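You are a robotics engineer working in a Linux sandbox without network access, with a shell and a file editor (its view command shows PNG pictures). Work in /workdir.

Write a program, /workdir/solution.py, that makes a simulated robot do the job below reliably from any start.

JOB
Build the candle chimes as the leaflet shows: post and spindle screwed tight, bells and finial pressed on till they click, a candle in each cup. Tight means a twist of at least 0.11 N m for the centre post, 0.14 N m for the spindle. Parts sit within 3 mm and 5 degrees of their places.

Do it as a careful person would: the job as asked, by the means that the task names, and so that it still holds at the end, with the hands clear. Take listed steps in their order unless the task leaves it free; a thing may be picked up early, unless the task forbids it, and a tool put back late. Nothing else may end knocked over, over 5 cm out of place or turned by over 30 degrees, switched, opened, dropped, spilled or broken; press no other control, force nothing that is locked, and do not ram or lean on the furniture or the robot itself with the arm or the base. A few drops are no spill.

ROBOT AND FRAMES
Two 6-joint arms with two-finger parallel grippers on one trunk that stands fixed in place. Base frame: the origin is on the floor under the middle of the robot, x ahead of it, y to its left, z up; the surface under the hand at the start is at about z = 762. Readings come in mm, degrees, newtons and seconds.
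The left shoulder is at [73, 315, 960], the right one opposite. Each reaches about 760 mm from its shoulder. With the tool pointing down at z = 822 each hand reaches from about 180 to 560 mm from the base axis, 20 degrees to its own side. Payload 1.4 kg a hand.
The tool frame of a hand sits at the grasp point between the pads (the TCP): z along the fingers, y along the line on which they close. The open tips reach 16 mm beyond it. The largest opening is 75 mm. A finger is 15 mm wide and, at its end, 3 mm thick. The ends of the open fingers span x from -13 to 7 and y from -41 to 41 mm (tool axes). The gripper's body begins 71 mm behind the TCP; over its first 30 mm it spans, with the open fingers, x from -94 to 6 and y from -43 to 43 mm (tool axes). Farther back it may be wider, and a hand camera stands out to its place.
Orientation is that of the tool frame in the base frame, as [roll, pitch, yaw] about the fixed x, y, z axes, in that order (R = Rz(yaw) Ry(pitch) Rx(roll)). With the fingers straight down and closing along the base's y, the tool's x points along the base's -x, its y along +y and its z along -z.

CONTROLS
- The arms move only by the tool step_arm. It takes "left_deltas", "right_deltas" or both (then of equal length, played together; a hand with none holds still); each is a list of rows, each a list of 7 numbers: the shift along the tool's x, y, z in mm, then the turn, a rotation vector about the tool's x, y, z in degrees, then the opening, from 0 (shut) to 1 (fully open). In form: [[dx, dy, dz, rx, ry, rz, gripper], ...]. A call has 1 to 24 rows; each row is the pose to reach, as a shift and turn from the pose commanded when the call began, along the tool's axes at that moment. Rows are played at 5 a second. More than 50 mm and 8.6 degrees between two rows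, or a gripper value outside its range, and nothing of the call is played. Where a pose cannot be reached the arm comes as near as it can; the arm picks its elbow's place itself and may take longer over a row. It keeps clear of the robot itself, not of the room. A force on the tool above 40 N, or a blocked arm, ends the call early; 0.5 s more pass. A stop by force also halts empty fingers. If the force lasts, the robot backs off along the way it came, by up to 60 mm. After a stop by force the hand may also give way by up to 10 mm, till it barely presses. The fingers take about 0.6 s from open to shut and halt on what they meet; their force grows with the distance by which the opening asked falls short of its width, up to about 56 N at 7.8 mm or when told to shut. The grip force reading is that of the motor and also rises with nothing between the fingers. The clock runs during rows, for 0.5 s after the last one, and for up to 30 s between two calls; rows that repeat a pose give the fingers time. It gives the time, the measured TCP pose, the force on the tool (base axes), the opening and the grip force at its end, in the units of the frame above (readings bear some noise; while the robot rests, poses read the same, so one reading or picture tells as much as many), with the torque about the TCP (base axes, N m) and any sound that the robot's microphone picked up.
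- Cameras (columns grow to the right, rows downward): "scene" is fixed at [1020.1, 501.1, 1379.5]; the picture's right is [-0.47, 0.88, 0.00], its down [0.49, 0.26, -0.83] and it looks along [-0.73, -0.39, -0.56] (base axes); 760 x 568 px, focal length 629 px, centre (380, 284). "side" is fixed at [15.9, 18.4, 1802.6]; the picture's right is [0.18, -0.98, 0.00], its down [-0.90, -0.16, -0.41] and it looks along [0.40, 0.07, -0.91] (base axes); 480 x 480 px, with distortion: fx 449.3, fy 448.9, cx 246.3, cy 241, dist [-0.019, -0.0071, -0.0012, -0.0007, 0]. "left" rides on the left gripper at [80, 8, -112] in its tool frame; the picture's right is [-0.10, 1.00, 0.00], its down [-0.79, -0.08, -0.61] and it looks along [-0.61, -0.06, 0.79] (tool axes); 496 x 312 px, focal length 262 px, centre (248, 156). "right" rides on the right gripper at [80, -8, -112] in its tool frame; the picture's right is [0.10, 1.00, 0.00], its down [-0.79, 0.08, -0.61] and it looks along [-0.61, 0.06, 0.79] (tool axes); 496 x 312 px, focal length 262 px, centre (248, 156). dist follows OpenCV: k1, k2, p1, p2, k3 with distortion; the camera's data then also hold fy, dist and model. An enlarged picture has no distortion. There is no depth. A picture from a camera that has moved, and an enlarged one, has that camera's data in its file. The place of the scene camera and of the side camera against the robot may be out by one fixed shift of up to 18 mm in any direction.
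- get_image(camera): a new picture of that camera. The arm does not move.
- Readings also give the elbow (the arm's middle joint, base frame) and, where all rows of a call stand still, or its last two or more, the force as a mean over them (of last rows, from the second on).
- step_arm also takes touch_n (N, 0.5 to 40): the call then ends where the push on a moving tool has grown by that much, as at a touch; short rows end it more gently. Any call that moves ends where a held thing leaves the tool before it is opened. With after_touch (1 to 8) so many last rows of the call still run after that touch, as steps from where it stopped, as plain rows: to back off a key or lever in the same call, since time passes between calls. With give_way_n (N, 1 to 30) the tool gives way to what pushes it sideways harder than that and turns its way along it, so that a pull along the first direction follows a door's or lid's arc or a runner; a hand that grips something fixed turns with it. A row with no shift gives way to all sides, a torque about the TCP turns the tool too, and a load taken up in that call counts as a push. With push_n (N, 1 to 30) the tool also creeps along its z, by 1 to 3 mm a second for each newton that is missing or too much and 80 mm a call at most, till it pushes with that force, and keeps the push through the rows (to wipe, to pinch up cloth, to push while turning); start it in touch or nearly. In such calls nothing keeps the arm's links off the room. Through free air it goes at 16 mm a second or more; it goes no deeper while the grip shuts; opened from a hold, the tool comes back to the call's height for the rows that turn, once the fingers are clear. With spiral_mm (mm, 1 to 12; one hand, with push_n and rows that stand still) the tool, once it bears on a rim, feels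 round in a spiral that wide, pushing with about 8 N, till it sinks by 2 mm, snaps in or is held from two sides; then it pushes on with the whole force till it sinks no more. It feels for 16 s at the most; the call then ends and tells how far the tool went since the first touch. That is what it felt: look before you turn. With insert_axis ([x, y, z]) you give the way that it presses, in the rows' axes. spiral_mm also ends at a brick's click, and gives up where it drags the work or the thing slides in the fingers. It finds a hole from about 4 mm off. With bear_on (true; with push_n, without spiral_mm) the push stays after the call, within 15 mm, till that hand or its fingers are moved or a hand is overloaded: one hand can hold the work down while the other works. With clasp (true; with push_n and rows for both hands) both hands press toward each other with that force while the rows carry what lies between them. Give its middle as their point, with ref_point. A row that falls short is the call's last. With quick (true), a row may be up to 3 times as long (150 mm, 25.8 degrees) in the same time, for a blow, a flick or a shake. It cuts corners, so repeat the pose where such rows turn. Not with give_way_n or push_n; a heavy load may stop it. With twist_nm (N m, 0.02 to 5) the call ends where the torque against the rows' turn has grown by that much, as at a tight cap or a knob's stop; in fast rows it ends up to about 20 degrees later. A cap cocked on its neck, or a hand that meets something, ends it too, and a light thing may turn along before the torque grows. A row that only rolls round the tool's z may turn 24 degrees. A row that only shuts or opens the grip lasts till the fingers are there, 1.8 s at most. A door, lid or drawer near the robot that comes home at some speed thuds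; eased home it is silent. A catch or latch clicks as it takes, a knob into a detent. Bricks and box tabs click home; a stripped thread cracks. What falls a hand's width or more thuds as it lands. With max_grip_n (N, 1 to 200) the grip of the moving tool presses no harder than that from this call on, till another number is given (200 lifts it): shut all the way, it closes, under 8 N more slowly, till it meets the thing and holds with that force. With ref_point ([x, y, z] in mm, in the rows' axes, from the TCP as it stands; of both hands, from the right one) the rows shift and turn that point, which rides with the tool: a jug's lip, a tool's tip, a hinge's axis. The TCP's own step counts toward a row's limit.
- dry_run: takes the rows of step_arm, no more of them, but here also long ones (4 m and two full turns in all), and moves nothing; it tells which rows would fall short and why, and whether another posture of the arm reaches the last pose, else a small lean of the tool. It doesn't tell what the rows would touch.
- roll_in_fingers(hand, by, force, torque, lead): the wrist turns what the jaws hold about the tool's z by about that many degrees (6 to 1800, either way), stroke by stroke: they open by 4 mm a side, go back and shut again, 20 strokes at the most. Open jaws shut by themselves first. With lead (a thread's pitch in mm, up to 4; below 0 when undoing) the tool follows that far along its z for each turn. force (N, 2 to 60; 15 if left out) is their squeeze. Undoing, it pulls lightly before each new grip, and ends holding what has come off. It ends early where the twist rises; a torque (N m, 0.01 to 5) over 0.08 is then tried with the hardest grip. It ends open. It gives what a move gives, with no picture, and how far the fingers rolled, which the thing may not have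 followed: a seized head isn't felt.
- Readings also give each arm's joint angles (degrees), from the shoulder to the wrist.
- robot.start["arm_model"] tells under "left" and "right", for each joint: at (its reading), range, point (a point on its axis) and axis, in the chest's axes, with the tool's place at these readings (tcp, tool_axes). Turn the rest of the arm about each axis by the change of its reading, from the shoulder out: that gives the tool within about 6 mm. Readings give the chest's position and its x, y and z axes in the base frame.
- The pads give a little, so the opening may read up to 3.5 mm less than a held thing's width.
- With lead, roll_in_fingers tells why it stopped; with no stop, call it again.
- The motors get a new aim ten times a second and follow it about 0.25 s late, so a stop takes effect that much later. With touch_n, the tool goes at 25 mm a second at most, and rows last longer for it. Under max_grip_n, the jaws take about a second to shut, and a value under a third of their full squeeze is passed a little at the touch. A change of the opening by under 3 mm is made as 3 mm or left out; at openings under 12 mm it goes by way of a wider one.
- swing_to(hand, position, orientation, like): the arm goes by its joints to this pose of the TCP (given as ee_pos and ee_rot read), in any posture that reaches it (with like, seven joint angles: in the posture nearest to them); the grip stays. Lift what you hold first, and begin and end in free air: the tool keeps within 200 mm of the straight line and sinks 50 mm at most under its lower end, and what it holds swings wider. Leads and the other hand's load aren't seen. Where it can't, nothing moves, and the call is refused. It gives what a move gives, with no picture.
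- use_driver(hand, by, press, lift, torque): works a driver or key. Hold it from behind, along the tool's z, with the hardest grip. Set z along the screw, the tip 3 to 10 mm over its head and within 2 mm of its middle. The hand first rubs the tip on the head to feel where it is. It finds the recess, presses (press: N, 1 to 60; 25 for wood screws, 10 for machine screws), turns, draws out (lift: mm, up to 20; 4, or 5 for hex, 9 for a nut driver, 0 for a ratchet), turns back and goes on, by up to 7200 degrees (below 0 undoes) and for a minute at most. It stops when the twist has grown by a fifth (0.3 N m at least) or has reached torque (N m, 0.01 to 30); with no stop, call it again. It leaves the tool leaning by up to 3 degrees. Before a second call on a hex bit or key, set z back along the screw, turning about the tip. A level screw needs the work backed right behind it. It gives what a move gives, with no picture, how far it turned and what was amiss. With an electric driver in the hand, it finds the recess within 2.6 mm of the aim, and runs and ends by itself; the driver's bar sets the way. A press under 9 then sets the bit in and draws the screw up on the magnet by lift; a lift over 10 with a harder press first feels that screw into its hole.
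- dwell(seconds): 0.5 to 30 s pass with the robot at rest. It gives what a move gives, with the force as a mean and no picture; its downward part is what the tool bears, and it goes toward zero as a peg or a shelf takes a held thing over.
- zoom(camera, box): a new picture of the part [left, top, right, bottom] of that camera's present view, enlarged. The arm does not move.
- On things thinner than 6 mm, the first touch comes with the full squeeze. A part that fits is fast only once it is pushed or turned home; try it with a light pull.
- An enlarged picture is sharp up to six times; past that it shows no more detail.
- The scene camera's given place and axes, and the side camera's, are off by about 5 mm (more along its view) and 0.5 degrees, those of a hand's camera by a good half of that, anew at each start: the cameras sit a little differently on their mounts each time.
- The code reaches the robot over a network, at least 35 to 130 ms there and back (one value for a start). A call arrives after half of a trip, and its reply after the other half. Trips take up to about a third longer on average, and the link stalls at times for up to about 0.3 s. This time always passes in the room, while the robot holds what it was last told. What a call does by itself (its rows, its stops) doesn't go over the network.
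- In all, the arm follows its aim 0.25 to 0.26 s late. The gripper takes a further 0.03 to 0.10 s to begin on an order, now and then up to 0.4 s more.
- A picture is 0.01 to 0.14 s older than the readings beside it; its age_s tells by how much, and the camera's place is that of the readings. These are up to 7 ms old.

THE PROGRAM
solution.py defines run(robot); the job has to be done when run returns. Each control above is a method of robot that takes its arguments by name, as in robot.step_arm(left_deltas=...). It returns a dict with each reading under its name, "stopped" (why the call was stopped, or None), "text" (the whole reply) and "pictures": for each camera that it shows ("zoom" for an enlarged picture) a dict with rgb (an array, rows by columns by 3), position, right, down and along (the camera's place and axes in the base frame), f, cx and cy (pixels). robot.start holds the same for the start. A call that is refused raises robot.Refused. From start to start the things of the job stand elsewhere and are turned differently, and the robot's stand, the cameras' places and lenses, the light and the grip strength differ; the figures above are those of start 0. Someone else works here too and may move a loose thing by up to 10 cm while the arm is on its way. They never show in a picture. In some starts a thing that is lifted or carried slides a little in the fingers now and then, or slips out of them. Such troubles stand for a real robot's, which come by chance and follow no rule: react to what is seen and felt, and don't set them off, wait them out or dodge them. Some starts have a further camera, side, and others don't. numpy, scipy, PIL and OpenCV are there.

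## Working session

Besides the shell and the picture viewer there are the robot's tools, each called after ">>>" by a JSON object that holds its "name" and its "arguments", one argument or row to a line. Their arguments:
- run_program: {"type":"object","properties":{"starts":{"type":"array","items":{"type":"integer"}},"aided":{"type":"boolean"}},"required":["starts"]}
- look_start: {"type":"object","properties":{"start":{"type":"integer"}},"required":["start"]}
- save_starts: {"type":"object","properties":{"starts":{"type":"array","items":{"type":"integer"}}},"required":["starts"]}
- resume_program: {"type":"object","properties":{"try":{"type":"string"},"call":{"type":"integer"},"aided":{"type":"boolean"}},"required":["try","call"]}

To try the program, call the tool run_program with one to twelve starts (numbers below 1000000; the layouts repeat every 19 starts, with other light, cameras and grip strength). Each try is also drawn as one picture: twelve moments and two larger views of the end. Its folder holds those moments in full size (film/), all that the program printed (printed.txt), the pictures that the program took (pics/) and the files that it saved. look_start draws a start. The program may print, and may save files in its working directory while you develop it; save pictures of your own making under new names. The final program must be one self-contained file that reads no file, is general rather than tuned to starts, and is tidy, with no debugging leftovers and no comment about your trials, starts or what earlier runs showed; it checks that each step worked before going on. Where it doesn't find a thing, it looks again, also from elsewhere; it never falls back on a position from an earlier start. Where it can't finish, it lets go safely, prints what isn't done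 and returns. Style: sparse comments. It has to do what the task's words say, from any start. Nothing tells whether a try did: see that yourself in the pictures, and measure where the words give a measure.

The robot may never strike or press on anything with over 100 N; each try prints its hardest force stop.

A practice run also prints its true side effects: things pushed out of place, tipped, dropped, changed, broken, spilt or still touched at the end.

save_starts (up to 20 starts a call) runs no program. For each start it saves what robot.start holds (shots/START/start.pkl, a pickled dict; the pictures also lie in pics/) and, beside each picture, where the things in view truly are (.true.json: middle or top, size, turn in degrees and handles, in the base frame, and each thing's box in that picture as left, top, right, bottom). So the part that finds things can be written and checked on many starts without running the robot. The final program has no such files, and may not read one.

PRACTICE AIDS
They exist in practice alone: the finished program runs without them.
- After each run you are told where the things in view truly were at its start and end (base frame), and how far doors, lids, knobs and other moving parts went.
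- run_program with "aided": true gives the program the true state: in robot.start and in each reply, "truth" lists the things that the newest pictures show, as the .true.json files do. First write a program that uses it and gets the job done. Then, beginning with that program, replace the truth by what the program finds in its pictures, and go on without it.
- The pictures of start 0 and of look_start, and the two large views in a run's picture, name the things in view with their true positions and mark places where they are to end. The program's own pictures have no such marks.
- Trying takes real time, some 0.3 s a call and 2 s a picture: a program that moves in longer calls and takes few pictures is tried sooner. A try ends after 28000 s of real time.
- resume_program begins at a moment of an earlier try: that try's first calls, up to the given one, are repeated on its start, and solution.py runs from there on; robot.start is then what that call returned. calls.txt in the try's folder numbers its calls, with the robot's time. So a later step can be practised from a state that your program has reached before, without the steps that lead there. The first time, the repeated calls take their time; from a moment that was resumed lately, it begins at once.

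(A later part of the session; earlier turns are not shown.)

```bash
cd /workdir; cat src/find.py
```

```text
Rest = collections.namedtuple("Rest", "tilt period step")
UPRIGHT = Rest(0, 360, 360)
RESTS = dict(base=[UPRIGHT], rack=[Rest(0, 180, 7.5)], wheel=[Rest(0, 40, 10)], post=[UPRIGHT, Rest(91, 360, 8)],
             arm=[Rest(0, 180, 7.5)], spindle=[Rest(90, 360, 10), UPRIGHT], finial=[Rest(95, 360, 15), UPRIGHT],
             bell=[UPRIGHT, Rest(110, 360, 24)], candle=[Rest(90, 360, 8), UPRIGHT])
CORES = dict(base=9, rack=26, wheel=60, post=83, arm=6, spindle=8, finial=15, bell=12, candle=50)
SPINS = dict(base=range(0, 90, 15), post=(0, 15, 30), wheel=(0, 40, 80))
SLOTS = (-67.5, -22.5, 22.5, 67.5)
TALLEST = 145.0


class Missing(Trouble):
    pass


def within_reach(points):
    return (points[..., 0] > 150) & (points[..., 0] < 760) & (np.abs(points[..., 1]) < 620)


class Chart:
    """A picture made ready for a search: its edges by kind and direction, and where the robot hides the table."""

    def __init__(self, view, screens, arm):
        self.live, self.view, self.arm, self.q = view, copy.copy(view), arm, arm and arm.q
        self.refresh()
        self.grid = np.stack(np.meshgrid(*(np.arange(n, dtype=np.float32) for n in view.size)), -1)
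        coarse = self.grid[2::4, 2::4]
        rays = view.ray(coarse.reshape(-1, 2))
        hidden = blocked(screens, view.eye() + rays * 24, view.eye() + rays * 1500, -3) > 0
        self.hidden = cv2.resize(hidden.reshape(coarse.shape[:2]).astype(np.uint8), view.size, interpolation=cv2.INTER_NEAREST) > 0
        normals = [level(22.5 * k)[:2] for k in range(16)]
        jumps = np.array([np.linalg.norm(self.step(view.colour, n), axis=2) for n in normals])
        plain = 255 * jumps / (jumps + 7) * (jumps / (jumps.max(0) + 1e-3)) ** 3
        self.edges = [np.uint8([p * (0.1 + 0.9 * np.clip(self.step(view.tint[..., k], 2.5 * n) / 0.13, 0, 1))
                                for p, n in zip(plain, normals)]) for k in (0, 1)] + [np.uint8(0.8 * plain)]
        self.widened = {}

    def refresh(self):
        """Place the camera where it stood for this picture, by all that has been learnt since."""
        T = self.live.camera.T
        self.view.camera = Node(self.arm.tool(self.q) @ T if self.arm else T)

    def step(self, image, n):
        inner, outer = (cv2.remap(image, self.grid + np.float32(s * n), None, cv2.INTER_LINEAR, None, cv2.BORDER_REPLICATE)
                        for s in (-1, 1))
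        return inner - outer

    def score(self, points, across, stuff, shifts, tolerance):
        """How well an outline lies on the picture's edges at each shift; what is out of view counts little."""
        view = self.view
        uv, depth = view.pixels(points + shifts[:, None])
        normal = view.pixels(points + across + shifts.mean(0))[0] - view.pixels(points + shifts.mean(0))[0]
        direction = np.round(np.arctan2(normal[:, 1], normal[:, 0]) * 8 / np.pi).astype(int) % 16
        radius = int(np.clip(round(tolerance * view.f / max(np.median(depth), 100)), 1, 7))
        u, v = np.moveaxis(np.clip(np.round(uv), 0, view.size - 1).astype(int), -1, 0)
        kinds = np.select([(stuff == BRASS) | (stuff == WOOD), stuff == WAX], [0, 1], 2)
        strength = np.zeros(u.shape)
        for kind in np.unique(kinds):
            if (kind, radius) not in self.widened:
                self.widened = dict(list(self.widened.items())[-3:])
                self.widened[kind, radius] = np.array([cv2.dilate(e, np.ones((2 * radius + 1,) * 2)) for e in self.edges[kind]])
            k = kinds == kind
            strength[:, k] = self.widened[kind, radius][direction[k], v[:, k], u[:, k]] / 255
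        return np.where(view.inside(uv, 3) & (depth > 30) & ~self.hidden[v, u], strength, 0.2).mean(1)

    def spots(self, name, known):
        """Pixels of this part's colour that no known thing accounts for."""
        tint = self.view.tint
        if name == "bell":
            dark = np.uint8(np.clip((tint[..., 2] + 2.1) * 200, 0, 255))
            mask = (dark > cv2.medianBlur(dark, 41) + 12.0) & (tint[..., 0] < 0.16) & (tint[..., 1] < 0.2)
        else:
            mask = tint[..., 1] > 0.2 if name == "candle" else tint[..., 0] > 0.16
        stride = 3 if name in ("base", "rack") else 2
        mask = (cv2.dilate(mask.astype(np.uint8), np.ones((5, 5), np.uint8)) > 0) & ~self.hidden
        uv = self.grid[::stride, ::stride][mask[::stride, ::stride]]
        ground = self.view.at_height(uv, TABLE + 5)
        uv, ground = (a[np.linalg.norm(ground - self.view.eye(), axis=1) < 2000] for a in (uv, ground))
        return uv[blocked(known, np.broadcast_to(self.view.eye(), ground.shape), ground, -2) == 0]

    def guesses(self, family, known, rests):
        """Scores and poses, best first, in which the first body, with those that it carries, may lie on the table."""
        body, found = family[0], []
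        uv, core = self.spots(body.name, known), UP * CORES[body.name]
        for rest in rests:
            R = rot([0, np.radians(rest.tilt), 0])
            height = TABLE - ((body.shape.corners - core) @ R.T)[:, 2].min()
            places = self.view.at_height(uv, height)
            places = places[within_reach(places)]
            tiles = np.unique(np.round(places[:, :2] / 130), axis=0, return_inverse=True)[1].ravel()
            for tile, yaw in itertools.product(np.unique(tiles), np.arange(0, rest.period, rest.step)):
                here = places[tiles == tile]
                body.T = pose(here.mean(0), yaw_rot(yaw) @ R) @ pose(-core)
                scores = self.score(*outline(family, self.view.eye()), here - here.mean(0), 1.5 + np.ptp(body.shape.corners) / 90)
                found.append((float(scores.max()), shifted(body.T, here[scores.argmax()] - here.mean(0))))
        return sorted(found, key=lambda guess: -guess[0])


def outline(family, eye):
    """Points on the outer outline of these bodies, the outward direction there, and their stuff."""
    parts = []
    for body in family:
        T = body.world()
        rows = body.shape.edges(apply(inv(T), eye), np.ptp(body.shape.corners) / 22)
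        parts.append(np.c_[apply(T, rows[:, :3]), rows[:, 3:6] @ T[:3, :3].T, rows[:, 6:9] @ T[:3, :3].T, rows[:, 10]])
    rows = np.vstack(parts)
    rows = rows[np.any(rows[:, 6:9] != 0, axis=1)]
    p = rows[:, :3]
    back = (eye - p) / np.linalg.norm(eye - p, axis=1)[:, None]
    across = np.cross(back, rows[:, 3:6])
    across *= (np.sign((across * rows[:, 6:9]).sum(1)) / np.maximum(np.linalg.norm(across, axis=1), 1e-9))[:, None]
    keep = np.flatnonzero(blocked(family, p + 1.5 * across - 300 * back, p + 1.5 * across + 300 * back) == 0)
    keep = keep[np.linspace(0, len(keep) - 1, min(len(keep), 110)).astype(int)]
    return p[keep], across[keep], rows[keep, 9].astype(int)


def leaflet_pose(charts):
    """The pose at which the rim of the leaflet's card lies best on the edges of all these pictures."""
    corners = np.array([(-210, -96, 0), (210, -96, 0), (210, 54, 265), (-210, 54, 265)], float)
    sides = list(zip(corners, np.roll(corners, -1, axis=0)))
    rim = np.vstack([np.linspace(a, b, 20)[1:-1] for a, b in sides])
    across = np.repeat([unit((a + b) / 2 - corners.mean(0)) for a, b in sides], 18, axis=0)
    best = (0.0, np.array([700.0, 0.0, TABLE]), -90.0)
    for step, counts, turns in ((12, (20, 32), np.arange(-40, 41, 4)), (4, (4, 4), np.arange(-4, 5))):
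        _, middle, heading_so_far = best
        shifts = np.array(list(itertools.product(*(range(-n, n + 1) for n in counts), [0]))) * step
        options = []
        for yaw in heading_so_far + turns:
            R = yaw_rot(yaw)
            scores = np.mean([chart.score(rim @ R.T + middle, across @ R.T, np.full(len(rim), PAPER), shifts, 0.4 * step + 2)
                              for chart in charts], axis=0)
            options.append((float(scores.max()), middle + shifts[scores.argmax()], yaw))
        best = max(options, key=lambda option: option[0])
    return pose(best[1], yaw_rot(best[2]))


class Finder(Cell):
    """Finds the parts on the table."""

    def __init__(self, robot):
        super().__init__(robot)
        names = ["base", "leaflet", "rack", "wheel", "post", "arm", "spindle", "finial"] + ["bell"] * 2 + ["candle"] * 4
        self.parts = [self.belief.add(Node(np.eye(4), None, self.shapes[name], name), doubt(1, 1)) for name in names]
        self.base, self.leaflet, self.rack = self.parts[:3]
        self.span = None
        for candle, x in zip(self.named("candle"), SLOTS):
            self.belief.put(candle, pose([x, 0, 6]), doubt([0.8, 0.8, 0.4], [1, 1, 1]), self.rack)

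    def named(self, name):
        return [part for part in self.parts if part.name == name]

    def family(self, part):
        return [part] + [other for other in self.parts if part in other.chain()[1:]]

    def missing(self):
        return [part for part in self.parts if part not in self.things and part.parent is None and part is not self.leaflet]

    def forget(self, part):
        self.things = [thing for thing in self.things if part not in thing.chain()]

    def chart(self, camera):
        arm = next((arm for arm in self.arms if arm.name == camera), None)
        return Chart(self.shoot(camera), [body for body in self.bodies() if body not in self.things], arm)

    def suppose(self, part, T, view):
        """Put the part where a picture suggests, sure of its place in that picture alone."""
        lying = tilt(T) > 45
        self.belief.put(part, T, doubt([30, 30, 0.5 if lying else 0.15], [2, 2, 7] if lying else [0.15, 0.15, 6]))
        core = UP * CORES[part.name]
        scale = view.f / np.linalg.norm(apply(T, core) - view.eye())
        self.belief.measure(pixel_rates(self.belief, view, part, core), np.zeros(2), np.full(2, 2 * scale + 1))

    def stands_apart(self, view, part):
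        """Whether most of what lies around the part in the picture is bare table."""
        points, across, _ = outline([part], view.eye())
        uv = view.pixels(points + 5 * across)[0]
        rays = view.ray(uv)
        others = [body for body in self.bodies() if body is not part]
        free = view.inside(uv) & (blocked(others, view.eye() + 24 * rays, view.at_height(uv, TABLE + 1), -2) == 0)
        tint = view.tint[uv[free, 1].astype(int), uv[free, 0].astype(int)]
        return np.all(tint < [0.05, 0.2, -1.45], axis=1).sum() > 0.6 * max(free.sum(), len(uv) / 2)

    def fit_family(self, view, part):
        supports = [self.match(view, body, 0.35) for body in self.family(part)]
        if part is self.rack and len(supports) > 1:
            return min(support or 0.0 for support in supports[1:])
        if part.name in ("spindle", "finial", "bell", "candle") and not self.stands_apart(view, part):
            return 0.0
        return supports[0] or 0.0

    def confirm(self, chart, part, poses, least):
        """Try these poses on an enlarged picture and keep the best, if the picture bears it out."""
        before, camera = self.belief.save(), chart.live.camera.name
        self.things += self.family(part)
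        self.suppose(part, poses[0], chart.live)
        view = self.shoot(camera, self.family(part)) if self.seen_share(camera, part) > 0.45 else None
        best = (least, None)
        for T in poses if view else []:
            self.belief.restore(before)
            self.suppose(part, T, chart.live)
            support = self.fit_family(view, part)
            if support > best[0]:
                best = (support, self.belief.save())
        self.belief.restore(best[1] or before)
        if best[1] is None:
            self.forget(part)
        return best[1] is not None

    def detect(self, chart, part, least, fallen=False):
        chart.refresh()
        guesses = chart.guesses(self.family(part), self.things, RESTS[part.name][:None if fallen else 1])
        core = UP * CORES[part.name]
        for _ in range(3):
            if not guesses or guesses[0][0] < least - 0.18:
                return False
            top, first = guesses[0]
            near = [np.linalg.norm(apply(T, core) - apply(first, core)) < 30 for _, T in guesses]
            poses = []
            for score, T in itertools.compress(guesses, near):
                if score > 0.75 * top and len(poses) < 3 and all(gap(T, other)[1] > 35 for other in poses):
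                    poses.append(T)
            poses = [P for T in poses for P in spun(T, SPINS.get(part.name, [0]) if tilt(T) < 45 else [0])]
            if self.confirm(chart, part, poses, least):
                return True
            guesses = [guess for guess, close in zip(guesses, near) if not close]
        return False

    def azimuth(self, arm, point):
        return heading(point - arm.mount[:3, 3])

    def visit(self, arm, point, yaw, pitch):
        """Point the hand's camera at this point from a safe height, as near to that yaw and pitch as can be."""
        cloud, load = self.cloud(arm, alone=True), self.load(arm)
        for share, more, distance in itertools.product((1, 0.5), (0, 15, 30), (310, 360, 420)):
            R = tool_rot(self.azimuth(arm, point) + yaw * share, pitch + more)
            T = pose(point - R @ (arm.camera.T[:3, 3] + distance * unit([-0.36, 0, 1])), R)
            q = arm.solve(T, 5)
            if q is not None and arm.clearance(q, arm.opening, cloud, load, self.floor) > 35:
                with contextlib.suppress(Trouble):
                    self.park(self.other(arm))
                    self.travel(arm, T, 30)
                    return True
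        return False

    def scan(self, camera, least, fallen):
        chart = self.chart(camera)
        for thing in self.things:
            if thing.name in ("base", "wheel", "post", "arm"):
                self.match(chart.live, thing, 0.6)
        for part in self.missing():
            self.detect(chart, part, least, fallen)

    def search(self, near, fallen):
        """Look for what is missing, with the fixed cameras and then from place to place with those on the hands."""
        spots = [np.array([x, y, TABLE]) for x in (250, 410, 560) for y in (-300, -110, 90, 290, 480)]
        spots.sort(key=lambda spot: np.linalg.norm(spot - near) + 400 * ((spot[1] > 0) != (near[1] > 0)) * (not fallen))
        for least, yaw in ((0.68, 0), (0.58, 45)):
            for place in self.fixed + spots:
                if not self.missing():
                    return
                if isinstance(place, str):
                    self.scan(place, least, fallen)
                    continue
                arm = self.arms[int(place[1] < 0)]
                if self.visit(arm, place, yaw * arm.sign, 0):
                    self.scan(arm.name, least, fallen)
            for arm in self.arms:
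                self.park(arm)
        if self.missing():
            raise Missing("it can't find the " + " or the ".join(part.name for part in self.missing()))

    def survey(self):
        """Find everything, and learn how the arms and cameras truly stand against it."""
        charts, self.floor = [], TALLEST

        def take(camera):
            charts.append(self.chart(camera))
            if self.base in self.things:
                self.match(charts[-1].live, self.base, 0.55)
            else:
                self.detect(charts[-1], self.base, 0.66)

        def place_leaflet():
            for chart in charts:
                chart.refresh()
            self.leaflet.T = leaflet_pose(charts)

        for arm in self.arms[::-1]:
            self.park(self.other(arm))
            for x, y, z, pitch in ((230, 130, 990, -4), (250, 90, 1000, 20), (285, 90, 990, 48)):
                self.travel(arm, pose([x, y * arm.sign, z], tool_rot(-15 * arm.sign, pitch)))
                take(arm.name)
        self.park(self.arms[0])
        for camera in self.fixed:
            take(camera)
        place_leaflet()
        self.things.append(self.leaflet)
        self.search(np.array([400, 200, TABLE]), False)
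        self.floor = 0.0
        for arm in self.arms:
            for yaw, pitch in ((0, 25), (-55, 5), (55, 5)):
                if self.visit(arm, self.base.middle(), yaw, pitch):
                    self.look(arm.name, [self.base], self.things)
        place_leaflet()
        across = [thing.middle()[1] for thing in self.things]
        self.span = (min(across), max(across))
```

```bash
cd /workdir; cat src/handle.py; cat dev.py
```

```text
FINGER_EDGE = np.array([[5.9, 0, 16], [-6.7, 0, 16], [7, 0, -13.4]])

Grip = collections.namedtuple("Grip", "width lowest force leans step")
GRIPS = dict(post=Grip(20.5, 69.0, 25, (0, 15, 30, 45), 45), candle=Grip(12.4, 58.0, 12, (0, 15, 30, 45, 60), 20),
             arm=Grip(18.0, 2.5, 25, (0, -12, 15, 30, 42), 30), bell=Grip(14.0, 16.8, 50, (10, 0, 20, 28, 45), 20),
             wheel=Grip(16.0, 61.0, 25, (0, 15, 30, 45, 55), 20), spindle=Grip(21.0, 1.0, 30, (0, -12, 30, 45, 60), 45),
             finial=Grip(18.0, 1.5, 50, (12, 20, 25, 30, 36, 45), 20))
LYING_LEANS = (55, 68, 78, 90, 105, -35, -45)
SLANTS = (0, 18, -18, 36, -36, 54, -54, 70, -70, 86, -86)


class Lost(Trouble):
    def __init__(self, part):
        super().__init__(f"the {part.name} isn't where it was")
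        self.part = part


def lying(part):
    return tilt(part.world()) > 45


def grip_on(name, yaw, pitch, beyond=np.inf):
    """The tool's pose in the frame of a part; its fingers reach no farther than beyond past the part's axis."""
    R = tool_rot(yaw, pitch)
    edge = (FINGER_EDGE - PAD) @ R.T
    back = max(0.0, edge[:, 0].max() - beyond)
    over_bar = 3.0 if name == "arm" and yaw % 180 else 0.0
    return pose(UP * (GRIPS[name].lowest + over_bar - edge[:, 2].min()) - R @ PAD - [back, 0, 0], R)


def grips_for(part):
    """Grips in the part's frame, each with how awkward it is."""
    grip, T = GRIPS[part.name], part.world()
    if not lying(part):
        return [(grip_on(part.name, yaw, pitch), abs(pitch - grip.leans[0]))
                for pitch in grip.leans for yaw in range(0, 360, grip.step)]
    down = pose(R=yaw_rot(heading(-T[2, :3])))
    beyond = apply(T, UP * (grip.lowest + 7))[2] - TABLE - 2
    return [(down @ grip_on(part.name, 0 if pitch > 0 else 180, pitch, beyond), abs(abs(pitch) - 80)) for pitch in LYING_LEANS]


def rough_grips(part):
    """Grips that are only good for moving a part; one that lies may be taken at a slant, the finger passing beside its axis."""
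    if not lying(part):
        return grips_for(part)
    grip, T, grips = GRIPS[part.name], part.world(), []
    middle = apply(T, UP * (grip.lowest + 7))
    tips = np.vstack([FINGER_EDGE + [0, side * (grip.width / 2 + 14), 0] for side in (1, -1)])
    for end, slant, pitch, roll in itertools.product((0, 180), SLANTS, (-30, -15, 0, 15, 30, 42), (-10, 0, 10)):
        yaw = heading(T[:3, 2]) + end + slant
        R = yaw_rot(yaw) @ rot([np.radians(roll), 0, 0]) @ tool_rot(0, pitch)
        aside = level(yaw) * (1 if end else -1) * max(0.0, 10 - 12 * np.tan(np.radians(90 - abs(slant))))
        tool = pose(middle + aside - R @ PAD, R)
        tool = shifted(tool, UP * max(0.0, TABLE + 2 - apply(tool, tips)[:, 2].min()))
        grips.append((inv(T) @ tool, abs(pitch) + 2.5 * abs(slant) + 5 * abs(roll)))
    return grips


def headroom(part, G):
    """How far a grip must be raised for the fingertips to be well over the part."""
    top = apply(part.world(), part.shape.cloud)[:, 2].max()
    return max(45.0, top + 15 - apply(part.world() @ G, FINGER_EDGE)[:, 2].min())


def offset(part, holder, local):
    return inv(holder.world() @ local) @ part.world()


def slant_of(arm, part):
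    """By how much a lying part must turn on the table to be square to the fingers."""
    return wrap(heading(arm.tool()[:3, 1]) + 90 - heading(part.world()[:3, 2]), 180) if lying(part) else 0.0


def best_first(rows):
    return sorted((row for row in rows if row[0] is not None), key=lambda row: -row[0])


class Handler(Finder):
    """Takes parts up and sets them down."""

    def __init__(self, robot):
        super().__init__(robot)
        self.rest, self.haunts, self.doubted = None, collections.defaultdict(list), set()

    def rate(self, arm, T, rise, opening, cloud):
        """How good a pose of the tool is, with the way up from it; None if it is not possible."""
        q, above = arm.solve(T, 5), arm.solve(shifted(T, UP * rise), 4)
        if q is None or above is None:
            return None
        room = min(arm.clearance(p, opening, cloud, floor=-6) for p in (q, above))
        slack = min(map(arm.linkage.slack, (q, above)))
        if room < 0.5:
            return None
        twist = 0.03 * abs(np.degrees(q[5])) + 0.1 * abs(np.degrees(q[4]) - 90)
        return 12 * np.log(min(room, 15)) + 6 * np.log(min(slack, 25)) - twist

    def picks(self, arm, part, grips):
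        """Scores and grips by which this hand can take the part, best first; of an upright round one, one for each lean."""
        cloud, best = self.cloud(arm, alone=True), {}
        for k, (G, awkward) in enumerate(grips):
            score = self.rate(arm, part.world() @ G, headroom(part, G), GRIPS[part.name].width + 22, cloud)
            key = k if part.name == "arm" or lying(part) else round(tilt(G))
            if score is not None and score - 0.15 * awkward > best.get(key, [-np.inf])[0]:
                best[key] = (score - 0.15 * awkward, G)
        return best_first(best.values())

    def best_seat(self, arm, part, G, seats, rise):
        """The score and the seat that suit this grip best, or None."""
        cloud = self.cloud(arm, [part], alone=True)
        rated = best_first((self.rate(arm, seat @ G, rise, GRIPS[part.name].width + 10, cloud), seat) for seat in seats)
        return rated[0] if rated else None

    def first_allowed(self, options):
        """Of rows of score, hand, tool poses and grip, the best whose poses the robot would take."""
        for option in best_first(options)[:12]:
            arm = option[1]
            self.park(self.other(arm))
            if all(q is not None and self.allowed(arm, q) for q in map(arm.solve, option[2])):
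                return option
        return None

    def grip_options(self, part, seats, rise):
        options = []
        for arm in self.arms:
            for here, G in self.picks(arm, part, grips_for(part))[:16]:
                there = self.best_seat(arm, part, G, seats, rise)
                if there:
                    options.append((here + there[0], arm, [part.world() @ G, there[1] @ G], G))
        return options

    def onward(self, part, seats, rise):
        """The scores, hands and grips by which the part is best brought to a seat, wherever it may lie."""
        ways = []
        for arm, (G, awkward) in itertools.product(self.arms, grips_for(part)[::1 if lying(part) else 3]):
            there = self.best_seat(arm, part, G, seats, rise)
            if there:
                ways.append((there[0] - 0.15 * awkward, arm, G))
        return [way for arm in self.arms for way in best_first(way for way in ways if way[1] is arm)[:2]]

    def places(self, part, rest, onward):
        """Scores and poses, rest shifted and turned, in which the part has free table around it and can be taken onward."""
        cloud = np.vstack([apply(thing.world(), thing.shape.cloud) for thing in self.things if thing is not part])
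        clouds = {arm: self.cloud(arm, [part], alone=True) for arm in self.arms}
        middle = apply(rest, (part.shape.corners.min(0) + part.shape.corners.max(0)) / 2)
        radius = np.hypot(*(apply(rest, part.shape.corners) - middle).T[:2]).max()
        spots = [np.array([x, y, middle[2]]) for x in range(250, 520, 50) for y in np.arange(*self.span, 50)]
        spots = [spot for spot in spots if np.hypot(*(cloud - spot).T[:2]).min() > radius + 18]
        spots.sort(key=lambda spot: np.linalg.norm(spot - middle))
        places = []
        for spot, yaw in itertools.product(spots[:6] + spots[7:30:3], range(0, 360, 30)):
            place = shifted(turned_about(rest, middle, UP * np.radians(yaw)), spot - middle)
            again = [(self.rate(arm, place @ G, 45, GRIPS[part.name].width + 22, clouds[arm]), there) for there, arm, G in onward]
            score = max((here + there for here, there in again if here is not None), default=None if onward else 0.0)
            if score is not None:
                places.append((score - 0.02 * np.linalg.norm(spot - middle), place))
        return best_first(places)

    def best_place(self, arm, part, G, places):
        """The first of the places at which this hand can well let go of the part, with its score; or None."""
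        cloud, best = self.cloud(arm, [part], alone=True), None
        for score, place in places:
            if best and best[0] > score:
                break
            down = self.rate(arm, place @ G, 45, GRIPS[part.name].width + 18, cloud)
            if down is not None and (best is None or score + min(0.0, down - 36) > best[0]):
                best = (score + min(0.0, down - 36), place)
        return best

    def moving_options(self, part, places):
        options = []
        for arm in self.arms:
            for here, G in self.picks(arm, part, rough_grips(part))[:5]:
                there = self.best_place(arm, part, G, places)
                if there:
                    options.append((there[0] + 0.7 * (here - 44), arm, [part.world() @ G, there[1] @ G], G))
        return options

    def check(self, arm, part):
        """Make sure that the part is where it is thought to be, from just over it."""
        support = self.watch(arm, [part], self.things)[0] or 0.0
        if part.parent is None and (support < 0.6 or lying(part)):
            before = self.belief.save()
            self.forget(part)
            if self.detect(self.chart(arm.name), part, max(0.58, support + 0.08), True):
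                raise Trouble(f"the {part.name} lies otherwise")
            self.belief.restore(before)
            self.things += self.family(part)
        if support < 0.5:
            raise Lost(part)
        self.review(part)

    def review(self, but=None):
        """See that nothing else that stands loose has been moved."""
        view = self.shoot(self.fixed[0])
        for thing in self.things:
            loose = thing.parent is None or (thing.name == "candle" and thing.parent is self.base)
            if not loose or thing in (self.leaflet, but, *self.doubted) or self.seen_share(self.fixed[0], thing) < 0.8:
                continue
            if not self.match(view, thing, 0.4) and not any(self.look(camera, [thing])[0] for camera in self.fixed):
                self.doubted.add(thing)
                raise Lost(thing)

    def approach(self, arm, part, G):
        """Bring the open hand down around the part, looking on the way."""
        self.park(self.other(arm))
        self.jaws(arm, GRIPS[part.name].width + 24)
        self.travel(arm, self.over(arm, part.world() @ G, headroom(part, G)))
        self.check(arm, part)
        for height in (16, 2):
            if self.line(arm, shifted(part.world() @ G, UP * height), step=8, touch_n=18):
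                raise Trouble(f"the hand met something over the {part.name}")
            if self.look(arm.name, [part], self.things if height > 2 else ())[0] == 0 and not self.second_look([part])[0]:
                raise Lost(part)
        self.settle(arm, part.world() @ G, 1.0, 3)

    def firm(self, arm, part):
        """Whether the fingers hold the part squarely and where they should."""
        return -4.5 < arm.opening - GRIPS[part.name].width < 3 and abs(slant_of(arm, part)) < 12

    def close(self, arm, part, force):
        self.jaws(arm, 0, rest=3, max_grip_n=force)
        if arm.opening < 2.5:
            self.haunts[part] = []
            raise Lost(part)
        if not -4.5 < arm.opening - GRIPS[part.name].width < 3 + 0.3 * abs(slant_of(arm, part)):
            raise Trouble(f"the fingers missed the {part.name}")

    def grasp(self, arm, part, G):
        self.approach(arm, part, G)
        self.close(arm, part, GRIPS[part.name].force)
        self.rest = part.world()
        self.haunts[part] = [(part.parent, part.T)] if part.parent else []
        self.belief.hand_over(part, arm.hand)
        arm.held, arm.held_at = part, arm.opening
        pad, slant = arm.tool() @ pose(PAD), slant_of(arm, part)
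        if abs(slant) > (45 if arm.opening < GRIPS[part.name].width + 1.5 else 8):
            return self.belief.loosen(part, doubt([2, 3, 1], [3, 3, 10]), pad)
        part.T = inv(arm.tool()) @ turned_about(part.world(), pad[:3, 3], UP * np.radians(slant))
        self.belief.loosen(part, doubt([0.8, 3, 0.8], [3, 1.5, 5]), pad)
        for z in (0, 20):
            point = apply(part.T, apply(inv(part.T), PAD) * UP + UP * z)
            M = (at_frame(arm.tool() @ pose(point)) @ self.belief.relative(part, arm.hand))[1:2]
            self.belief.measure(M, -point[1:2], [0.3])

    def lift(self, arm, part, G):
        self.grasp(arm, part, G)
        self.rise(arm, 44)
        if not self.look(arm.name, [part])[0]:
            self.refit(arm)

    def refit(self, arm):
        """Find the held part anew, as it may have slid along or swung in the fingers. Tells whether it was found."""
        part, chart, before = arm.held, self.chart(arm.name), self.belief.save()
        start, pad = part.world(), arm.tool() @ pose(PAD)
        guesses = []
        for swing in range(-80, 81, 8):
            T = turned_about(start, pad[:3, 3], pad[:3, 1] * np.radians(swing))
            part.T = inv(arm.tool()) @ T
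            shifts = np.array([T[:3, 2] * along + np.cross(T[:3, 2], pad[:3, 1]) * across
                               for along in range(-50, 15, 2) for across in (-6, -3, 0, 3, 6)])
            scores = chart.score(*outline([part], chart.view.eye()), shifts, 1.5)
            guesses.append((scores.max(), inv(arm.tool()) @ shifted(T, shifts[scores.argmax()])))
        best = (0.55, before)
        for _, T in best_first(guesses)[:4]:
            self.belief.restore(before)
            self.belief.put(part, T, doubt([2.5, 1, 2.5], [1.5, 4, 1.5]), arm.hand)
            support = self.match(chart.live, part) or 0.0
            if support > best[0]:
                best = (support, self.belief.save())
        self.belief.restore(best[1])
        return best[1] is not before

    def take(self, part, seats, rise):
        """Get the part into a hand that can bring it to one of the seats, laying it anew first if need be."""
        for arm in self.arms:
            if arm.held is part:
                if self.firm(arm, part) and self.best_seat(arm, part, inv(part.T), seats, rise - 10):
                    return arm
                self.put_aside(arm)
        direct = self.first_allowed(self.grip_options(part, seats, rise))
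        if (direct is None or direct[0] < 68) and part.parent is None:
            if self.move(part, self.onward(part, seats, rise), direct[0] + 8 if direct else -np.inf):
                direct = self.first_allowed(self.grip_options(part, seats, rise))
        if direct is None:
            raise Trouble(f"no way to take the {part.name}")
        self.lift(direct[1], part, direct[3])
        return direct[1]

    def move(self, part, onward, least=-np.inf):
        """Lay the part where it can be taken in one of the onward ways, if that scores at least so much."""
        places = self.places(part, part.world(), onward)
        best = self.first_allowed(self.moving_options(part, places))
        if best is None or best[0] < least:
            return False
        self.lift(best[1], part, best[3])
        self.put_aside(best[1], places)
        return True

    def put_aside(self, arm, places=None):
        """Set the held part down on the table as it lay before."""
        part = arm.held
        rest = shifted(self.rest, UP * (TABLE - apply(self.rest, part.shape.corners)[:, 2].min()))
        best = self.best_place(arm, part, inv(part.T), places or self.places(part, rest, []))
        if best is None:
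            raise Trouble(f"no place to set the {part.name} down")
        place = best[1]
        self.travel(arm, shifted(place @ inv(part.T), UP * 45))
        self.look(arm.name, [part])
        self.line(arm, shifted(self.aim(arm, place), UP * 8), step=8, touch_n=18)
        self.sink(arm, Node(np.eye(4)), place)
        self.release(arm, None, doubt([3, 3, 3], [4, 4, 6]))
        if not lying(part):
            self.belief.tie(part, None, place, [np.inf, np.inf, 0.3, 0.3, 0.3, np.inf])
        self.check(arm, part)

    def aim(self, arm, seat):
        """The tool's pose that puts the held part on the seat; one that is round keeps its heading."""
        T = arm.held.world()
        R = seat[:3, :3] if arm.held.name == "arm" else rot(np.cross(T[:3, 2], seat[:3, 2])) @ T[:3, :3]
        return pose(seat[:3, 3], R) @ inv(arm.held.T)

    def sink(self, arm, holder, local):
        """Go down in short steps till the part is seated or something holds it up."""
        def height():
            return arm.held.world()[2, 3] - (holder.world() @ local)[2, 3]

        goal = height()
        while goal > -3.5 and height() - goal < 5.5:
            goal = max(goal - 3.0, -3.5)
            self.line(arm, shifted(self.aim(arm, holder.world() @ local), UP * goal), step=1.6, rest=0)

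    def release(self, arm, holder, cov):
        part, G = arm.held, inv(arm.held.T)
        self.belief.hand_over(part, holder)
        arm.held = None
        self.command(arm, [arm.q + arm.lead / 2])
        self.jaws(arm, GRIPS[part.name].width + 16, rest=3)
        self.belief.loosen(part, cov, pose(part.middle()))
        self.rise(arm, headroom(part, G))
import pickle as _pk, sys as _sys, types as _ty, os as _os, time as _time, traceback as _tb
np.set_printoptions(suppress=True,linewidth=200,precision=1)
_LOG=open('log.txt','w')
_OPEN=[None]
def say(*a,key=None):
    if key is None or key!=_OPEN[0]: print(file=_LOG); key and print(key,end=' ',file=_LOG)
    _OPEN[0]=key; print(*a,end=' ',file=_LOG,flush=True)
_DUMP=open('calls.pkl','wb'); _N=[0]; _T=[0.]
def _short(a): return ' '.join(('%s=%s'%(k[:6],v) if not k.endswith('deltas') else '%s%d %.1fmm %.1fd g%.0f'%(k[0].upper(),len(v),np.linalg.norm(v[-1][:3]),np.linalg.norm(v[-1][3:6]),75*v[-1][6])) for k,v in a.items() if k not in('box','insert_axis','position','orientation','like') and v is not None)
_call=Cell.call
def _c(s,name,**a):
    try: r=_call(s,name,**a)
    except Trouble as e: say('  REFUSED',name,e); raise
    _N[0]+=1
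    if 'truth' in r: s.truth=r['truth']
    if name not in('zoom','get_image'): _pk.dump((_N[0],name,a,{k:v for k,v in r.items() if k not in('pictures','truth')}),_DUMP); _DUMP.flush()
    if name=='dry_run':
        if 'fall short' in r['text']: say('  #%d dry_run'%_N[0],r['text'][:260].replace('\n',' '))
    elif name not in('zoom','get_image'):
        h=[x for x in s.arms if x.name+'_deltas' in a or a.get('hand')==x.name]
        x=h[0] if h else s.arms[1]; _T[0]=r['time_s']
        std={'stops so far','time_s','stopped','text','pictures','truth','chest position','chest axes'}
        extra={k:v for k,v in r.items() if k not in std and not k.startswith('stopped') and not k.startswith(('left_','right_')) and 'joints allow' not in k}
        say('  #%d t%.0f %s > %.1f %.1f %.1f F%.0f,%.0f,%.0f M%.2f op%.1f sq%.0f %s %s'%(_N[0],r['time_s'],_short(a),*x.tool()[:3,3],*x.force,x.torque[2],x.opening,x.squeeze,(r['stopped'] or '').replace('stopped in ','').replace(' hand)',')')[:90],extra or ''))
    return r
Cell.call=_c
_reg=register
def register(belief,view,body,bodies):
    before=inv(view.camera.world())@body.world(); t=_reg(belief,view,body,bodies)
    if not hasattr(view,'im'):
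        view.im=np.ascontiguousarray(view.rgb[...,::-1]).copy(); view.n=_N[0]; view.k=0
    if t is not None:
        uv=view.pixels(apply(body.world(),t.local))[0]
        for p,k,o in zip(uv,t.agreement(),t.outer):
            c=((0,255,0) if o else (255,255,0)) if k>.4 else ((0,0,255) if o else (255,0,255))
            cv2.circle(view.im,tuple(np.round(p*8).astype(int)),6,c,-1,cv2.LINE_AA,3)
        d=gap(before,inv(view.camera.world())@body.world())
        view.k+=1; cv2.putText(view.im,'%s %.2f s%.1f'%(body.name,t.support(),t.surprise),(2,11*view.k),0,.38,(255,0,0))
        say('%s %.0f%s/%.1f'%(body.name[:4],100*t.support(),'!%.0f'%t.surprise if t.surprise>3 else '',d[0]),key='   @%d %s:'%(view.n,view.camera.name))
    cv2.imwrite('v%04d_%s.jpg'%(view.n,view.camera.name),view.im,[1,88])
    return t
def _wrap(cls,name,before=None,after=None):
    f=getattr(cls,name)
    def g(s,*a,**k):
        if before: before(s,*a,**k)
        t=_time.process_time(); r=f(s,*a,**k)
        if after: after(s,r,_time.process_time()-t,*a,**k)
        return r
    setattr(cls,name,g)
def _gd(G):
    z=G[:3,2]; return 'lean %.0f toward %.0f'%(180-tilt(G),heading(G[:3,1])-90)
def _off(T): return '%.1f,%.1f,%.1f tilt %.1f yaw %.0f'%(*T[:3,3],tilt(T),heading(T[:3,0]))
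_wrap(Chart,'guesses',after=lambda s,r,t,fam,*a: say(' guess %s %s cpu%.1f'%(fam[0].name,'%.2f at %s'%(r[0][0],r[0][1][:3,3]) if r else None,t)))
_wrap(Finder,'confirm',after=lambda s,r,t,ch,p,*a: say(' confirm',p.name,r,p.middle() if r else ''))
_wrap(Finder,'chart',after=lambda s,r,t,c: (say(' chart',c,'@%d'%_N[0]),cv2.imwrite('c%04d_%s.jpg'%(_N[0],c),r.view.rgb[...,::-1],[1,90])))
_wrap(Cell,'route',after=lambda s,r,t,a,g,m: (r is None or len(r)>2 or t>1) and say(' route',a.name,r and len(r),'cpu%.1f'%t))
_wrap(Handler,'first_allowed',after=lambda s,r,t,o: say(' OPTION of %d:'%len(o),r and '%.0f %s %s'%(r[0],r[1].name,[(_gd(T),T[:3,3]) for T in r[2]])))
for _n in('take','grasp','move','put_aside','release','check','approach'): _wrap(Handler,_n,before=lambda s,*a,_n=_n,**k: say('-- %s'%_n,*[x.name for x in a if hasattr(x,'name')]))
for _n in('enter','start_thread','screw','press','stays','tighten','trace','inspect'): _wrap(Job,_n,before=lambda s,*a,_n=_n,**k: say('-- %s'%_n,*[x.name for x in a if hasattr(x,'name')]))
_wrap(Handler,'lift',after=lambda s,r,t,a,p,G: say(' in hand',_off(G@p.T)))
_wrap(Handler,'refit',after=lambda s,r,t,a: say(' REFIT',r,a.held.name,'pad in part %s cpu%.1f'%(apply(inv(a.held.T),PAD),t),'lean %.0f'%(180-tilt(inv(a.held.T)))))
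_wrap(Job,'hover',after=lambda s,r,t,a,h,l,z: say(' hover',_off(offset(a.held,h,l))))
_wrap(Handler,'sink',after=lambda s,r,t,a,h,l: say(' sunk',_off(offset(a.held,h,l))))
_wrap(Job,'tighten',after=lambda s,r,t,*a: say(' tight',r))
_wrap(Job,'verify',after=lambda s,r,t,a,p,spot,z: say(' VERIFIED',p.name,_off(offset(p,s.holder(p),pose([*spot,z])))))
_wrap(Job,'recover',before=lambda s,e: say('TROUBLE',repr(e),'t%.0f #%d'%(_T[0],_N[0]),' <'.join('%s:%d'%(f.name,f.lineno) for f in _tb.extract_tb(e.__traceback__)[::-1] if f.name!='g')))
_NAMES={'chime base':'base','centre post':'post','bell arm':'arm','vane wheel':'wheel','spindle':'spindle','flame finial':'finial','bell':'bell','chime candle':'candle','candle rack':'rack','leaflet':'leaflet'}
def tell(s,names=None):
    for o in getattr(s,'truth',None) or []:
        n=_NAMES.get(o['name'])
        if n and (names is None or n in names): say('%s %d,%d,%d y%d t%d f%d;'%(n,*o['centre'],o['yaw'],o['tilt'],o['foot_top_z'][0]),key='    TRUE')
def state(s):
    for p in s.things: say('%s %d,%d,%d y%d t%d;'%(p.name,*p.middle(),heading(p.world()[:3,0]),tilt(p.world())),key='BELIEF')
_mod=_ty.ModuleType('devmod'); _sys.modules['devmod']=_mod
def _register_types():
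    for k,v in list(globals().items()):
        if isinstance(v,type) and v.__module__ in(__name__,'builtins','devmod') and v.__qualname__==k and k[0]!='_':
            try: v.__module__='devmod'; setattr(_mod,k,v)
            except TypeError: pass
def checkpoint(s,tag,extra=None):
    _register_types()
    r=s.robot; s.robot=None; fr=s.frames; s.frames={k:copy.copy(v) for k,v in fr.items()}
    for v in s.frames.values(): v.rgb=v.colour=v.tint=None
    _pk.dump((_N[0],s,extra),open('ck_%s.pkl'%tag,'wb')); s.robot=r; s.frames=fr; say('CHECKPOINT',tag,'call',_N[0],'t%.0f cpu%.0f'%(_T[0],_time.process_time()))
def resume(robot,path):
    _register_types()
    _N[0],s,extra=_pk.load(open(path,'rb')); s.robot=robot; s.shapes=make_shapes()
    for b in s.parts: b.shape=s.shapes[b.name]
    if 'left_ee_pos' in robot.start:
        for a in s.arms: a.read(robot.start)
    return s,extra
RESUME=None; NO_SIDE=lambda st: False; UNTIL=99; HOOK=None; _STEPS=[]; _SEEN=set()
class _Enough(Exception): pass
def _before(s,st):
    k=[x.text for x in _STEPS].index(st.text)
    if k not in _SEEN: _SEEN.add(k); state(s); checkpoint(s,str(k),(k,[x.spot for x in _STEPS]))
    if k>=UNTIL: raise _Enough()
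    say('STEP',k,st.text)
_wrap(Job,'perform',before=_before)
def run(robot):
    try:
        if RESUME:
            job,(k0,spots)=resume(robot,RESUME)
        else:
            if NO_SIDE(robot.start): robot.start['pictures'].pop('side',None); say('NO SIDE')
            job=Job(robot); job.survey(); spots=None
        _STEPS[:]=job.steps()
        if spots is not None: _STEPS[:]=[st._replace(spot=c) for st,c in zip(_STEPS,spots)]
        if HOOK: HOOK(job)
        job.build(_STEPS)
        say('DONE'); state(job)
    except _Enough: pass
    except Trouble as e:
        say('STOPPED',repr(e),_tb.format_exc()); print('stopped',e)
    except Exception:
        say('CRASH',_tb.format_exc()); print('crash',_tb.format_exc()[-300:]); return
    job.withdraw(); say('END t%.0f cpu%.0f'%(_T[0],_time.process_time()))
_wrap(Job,'verify',after=lambda s,r,t,a,p,spot,z: tell(s,[p.name]))
_wrap(Job,'recover',after=lambda s,r,t,e: (tell(s),state(s)))
```

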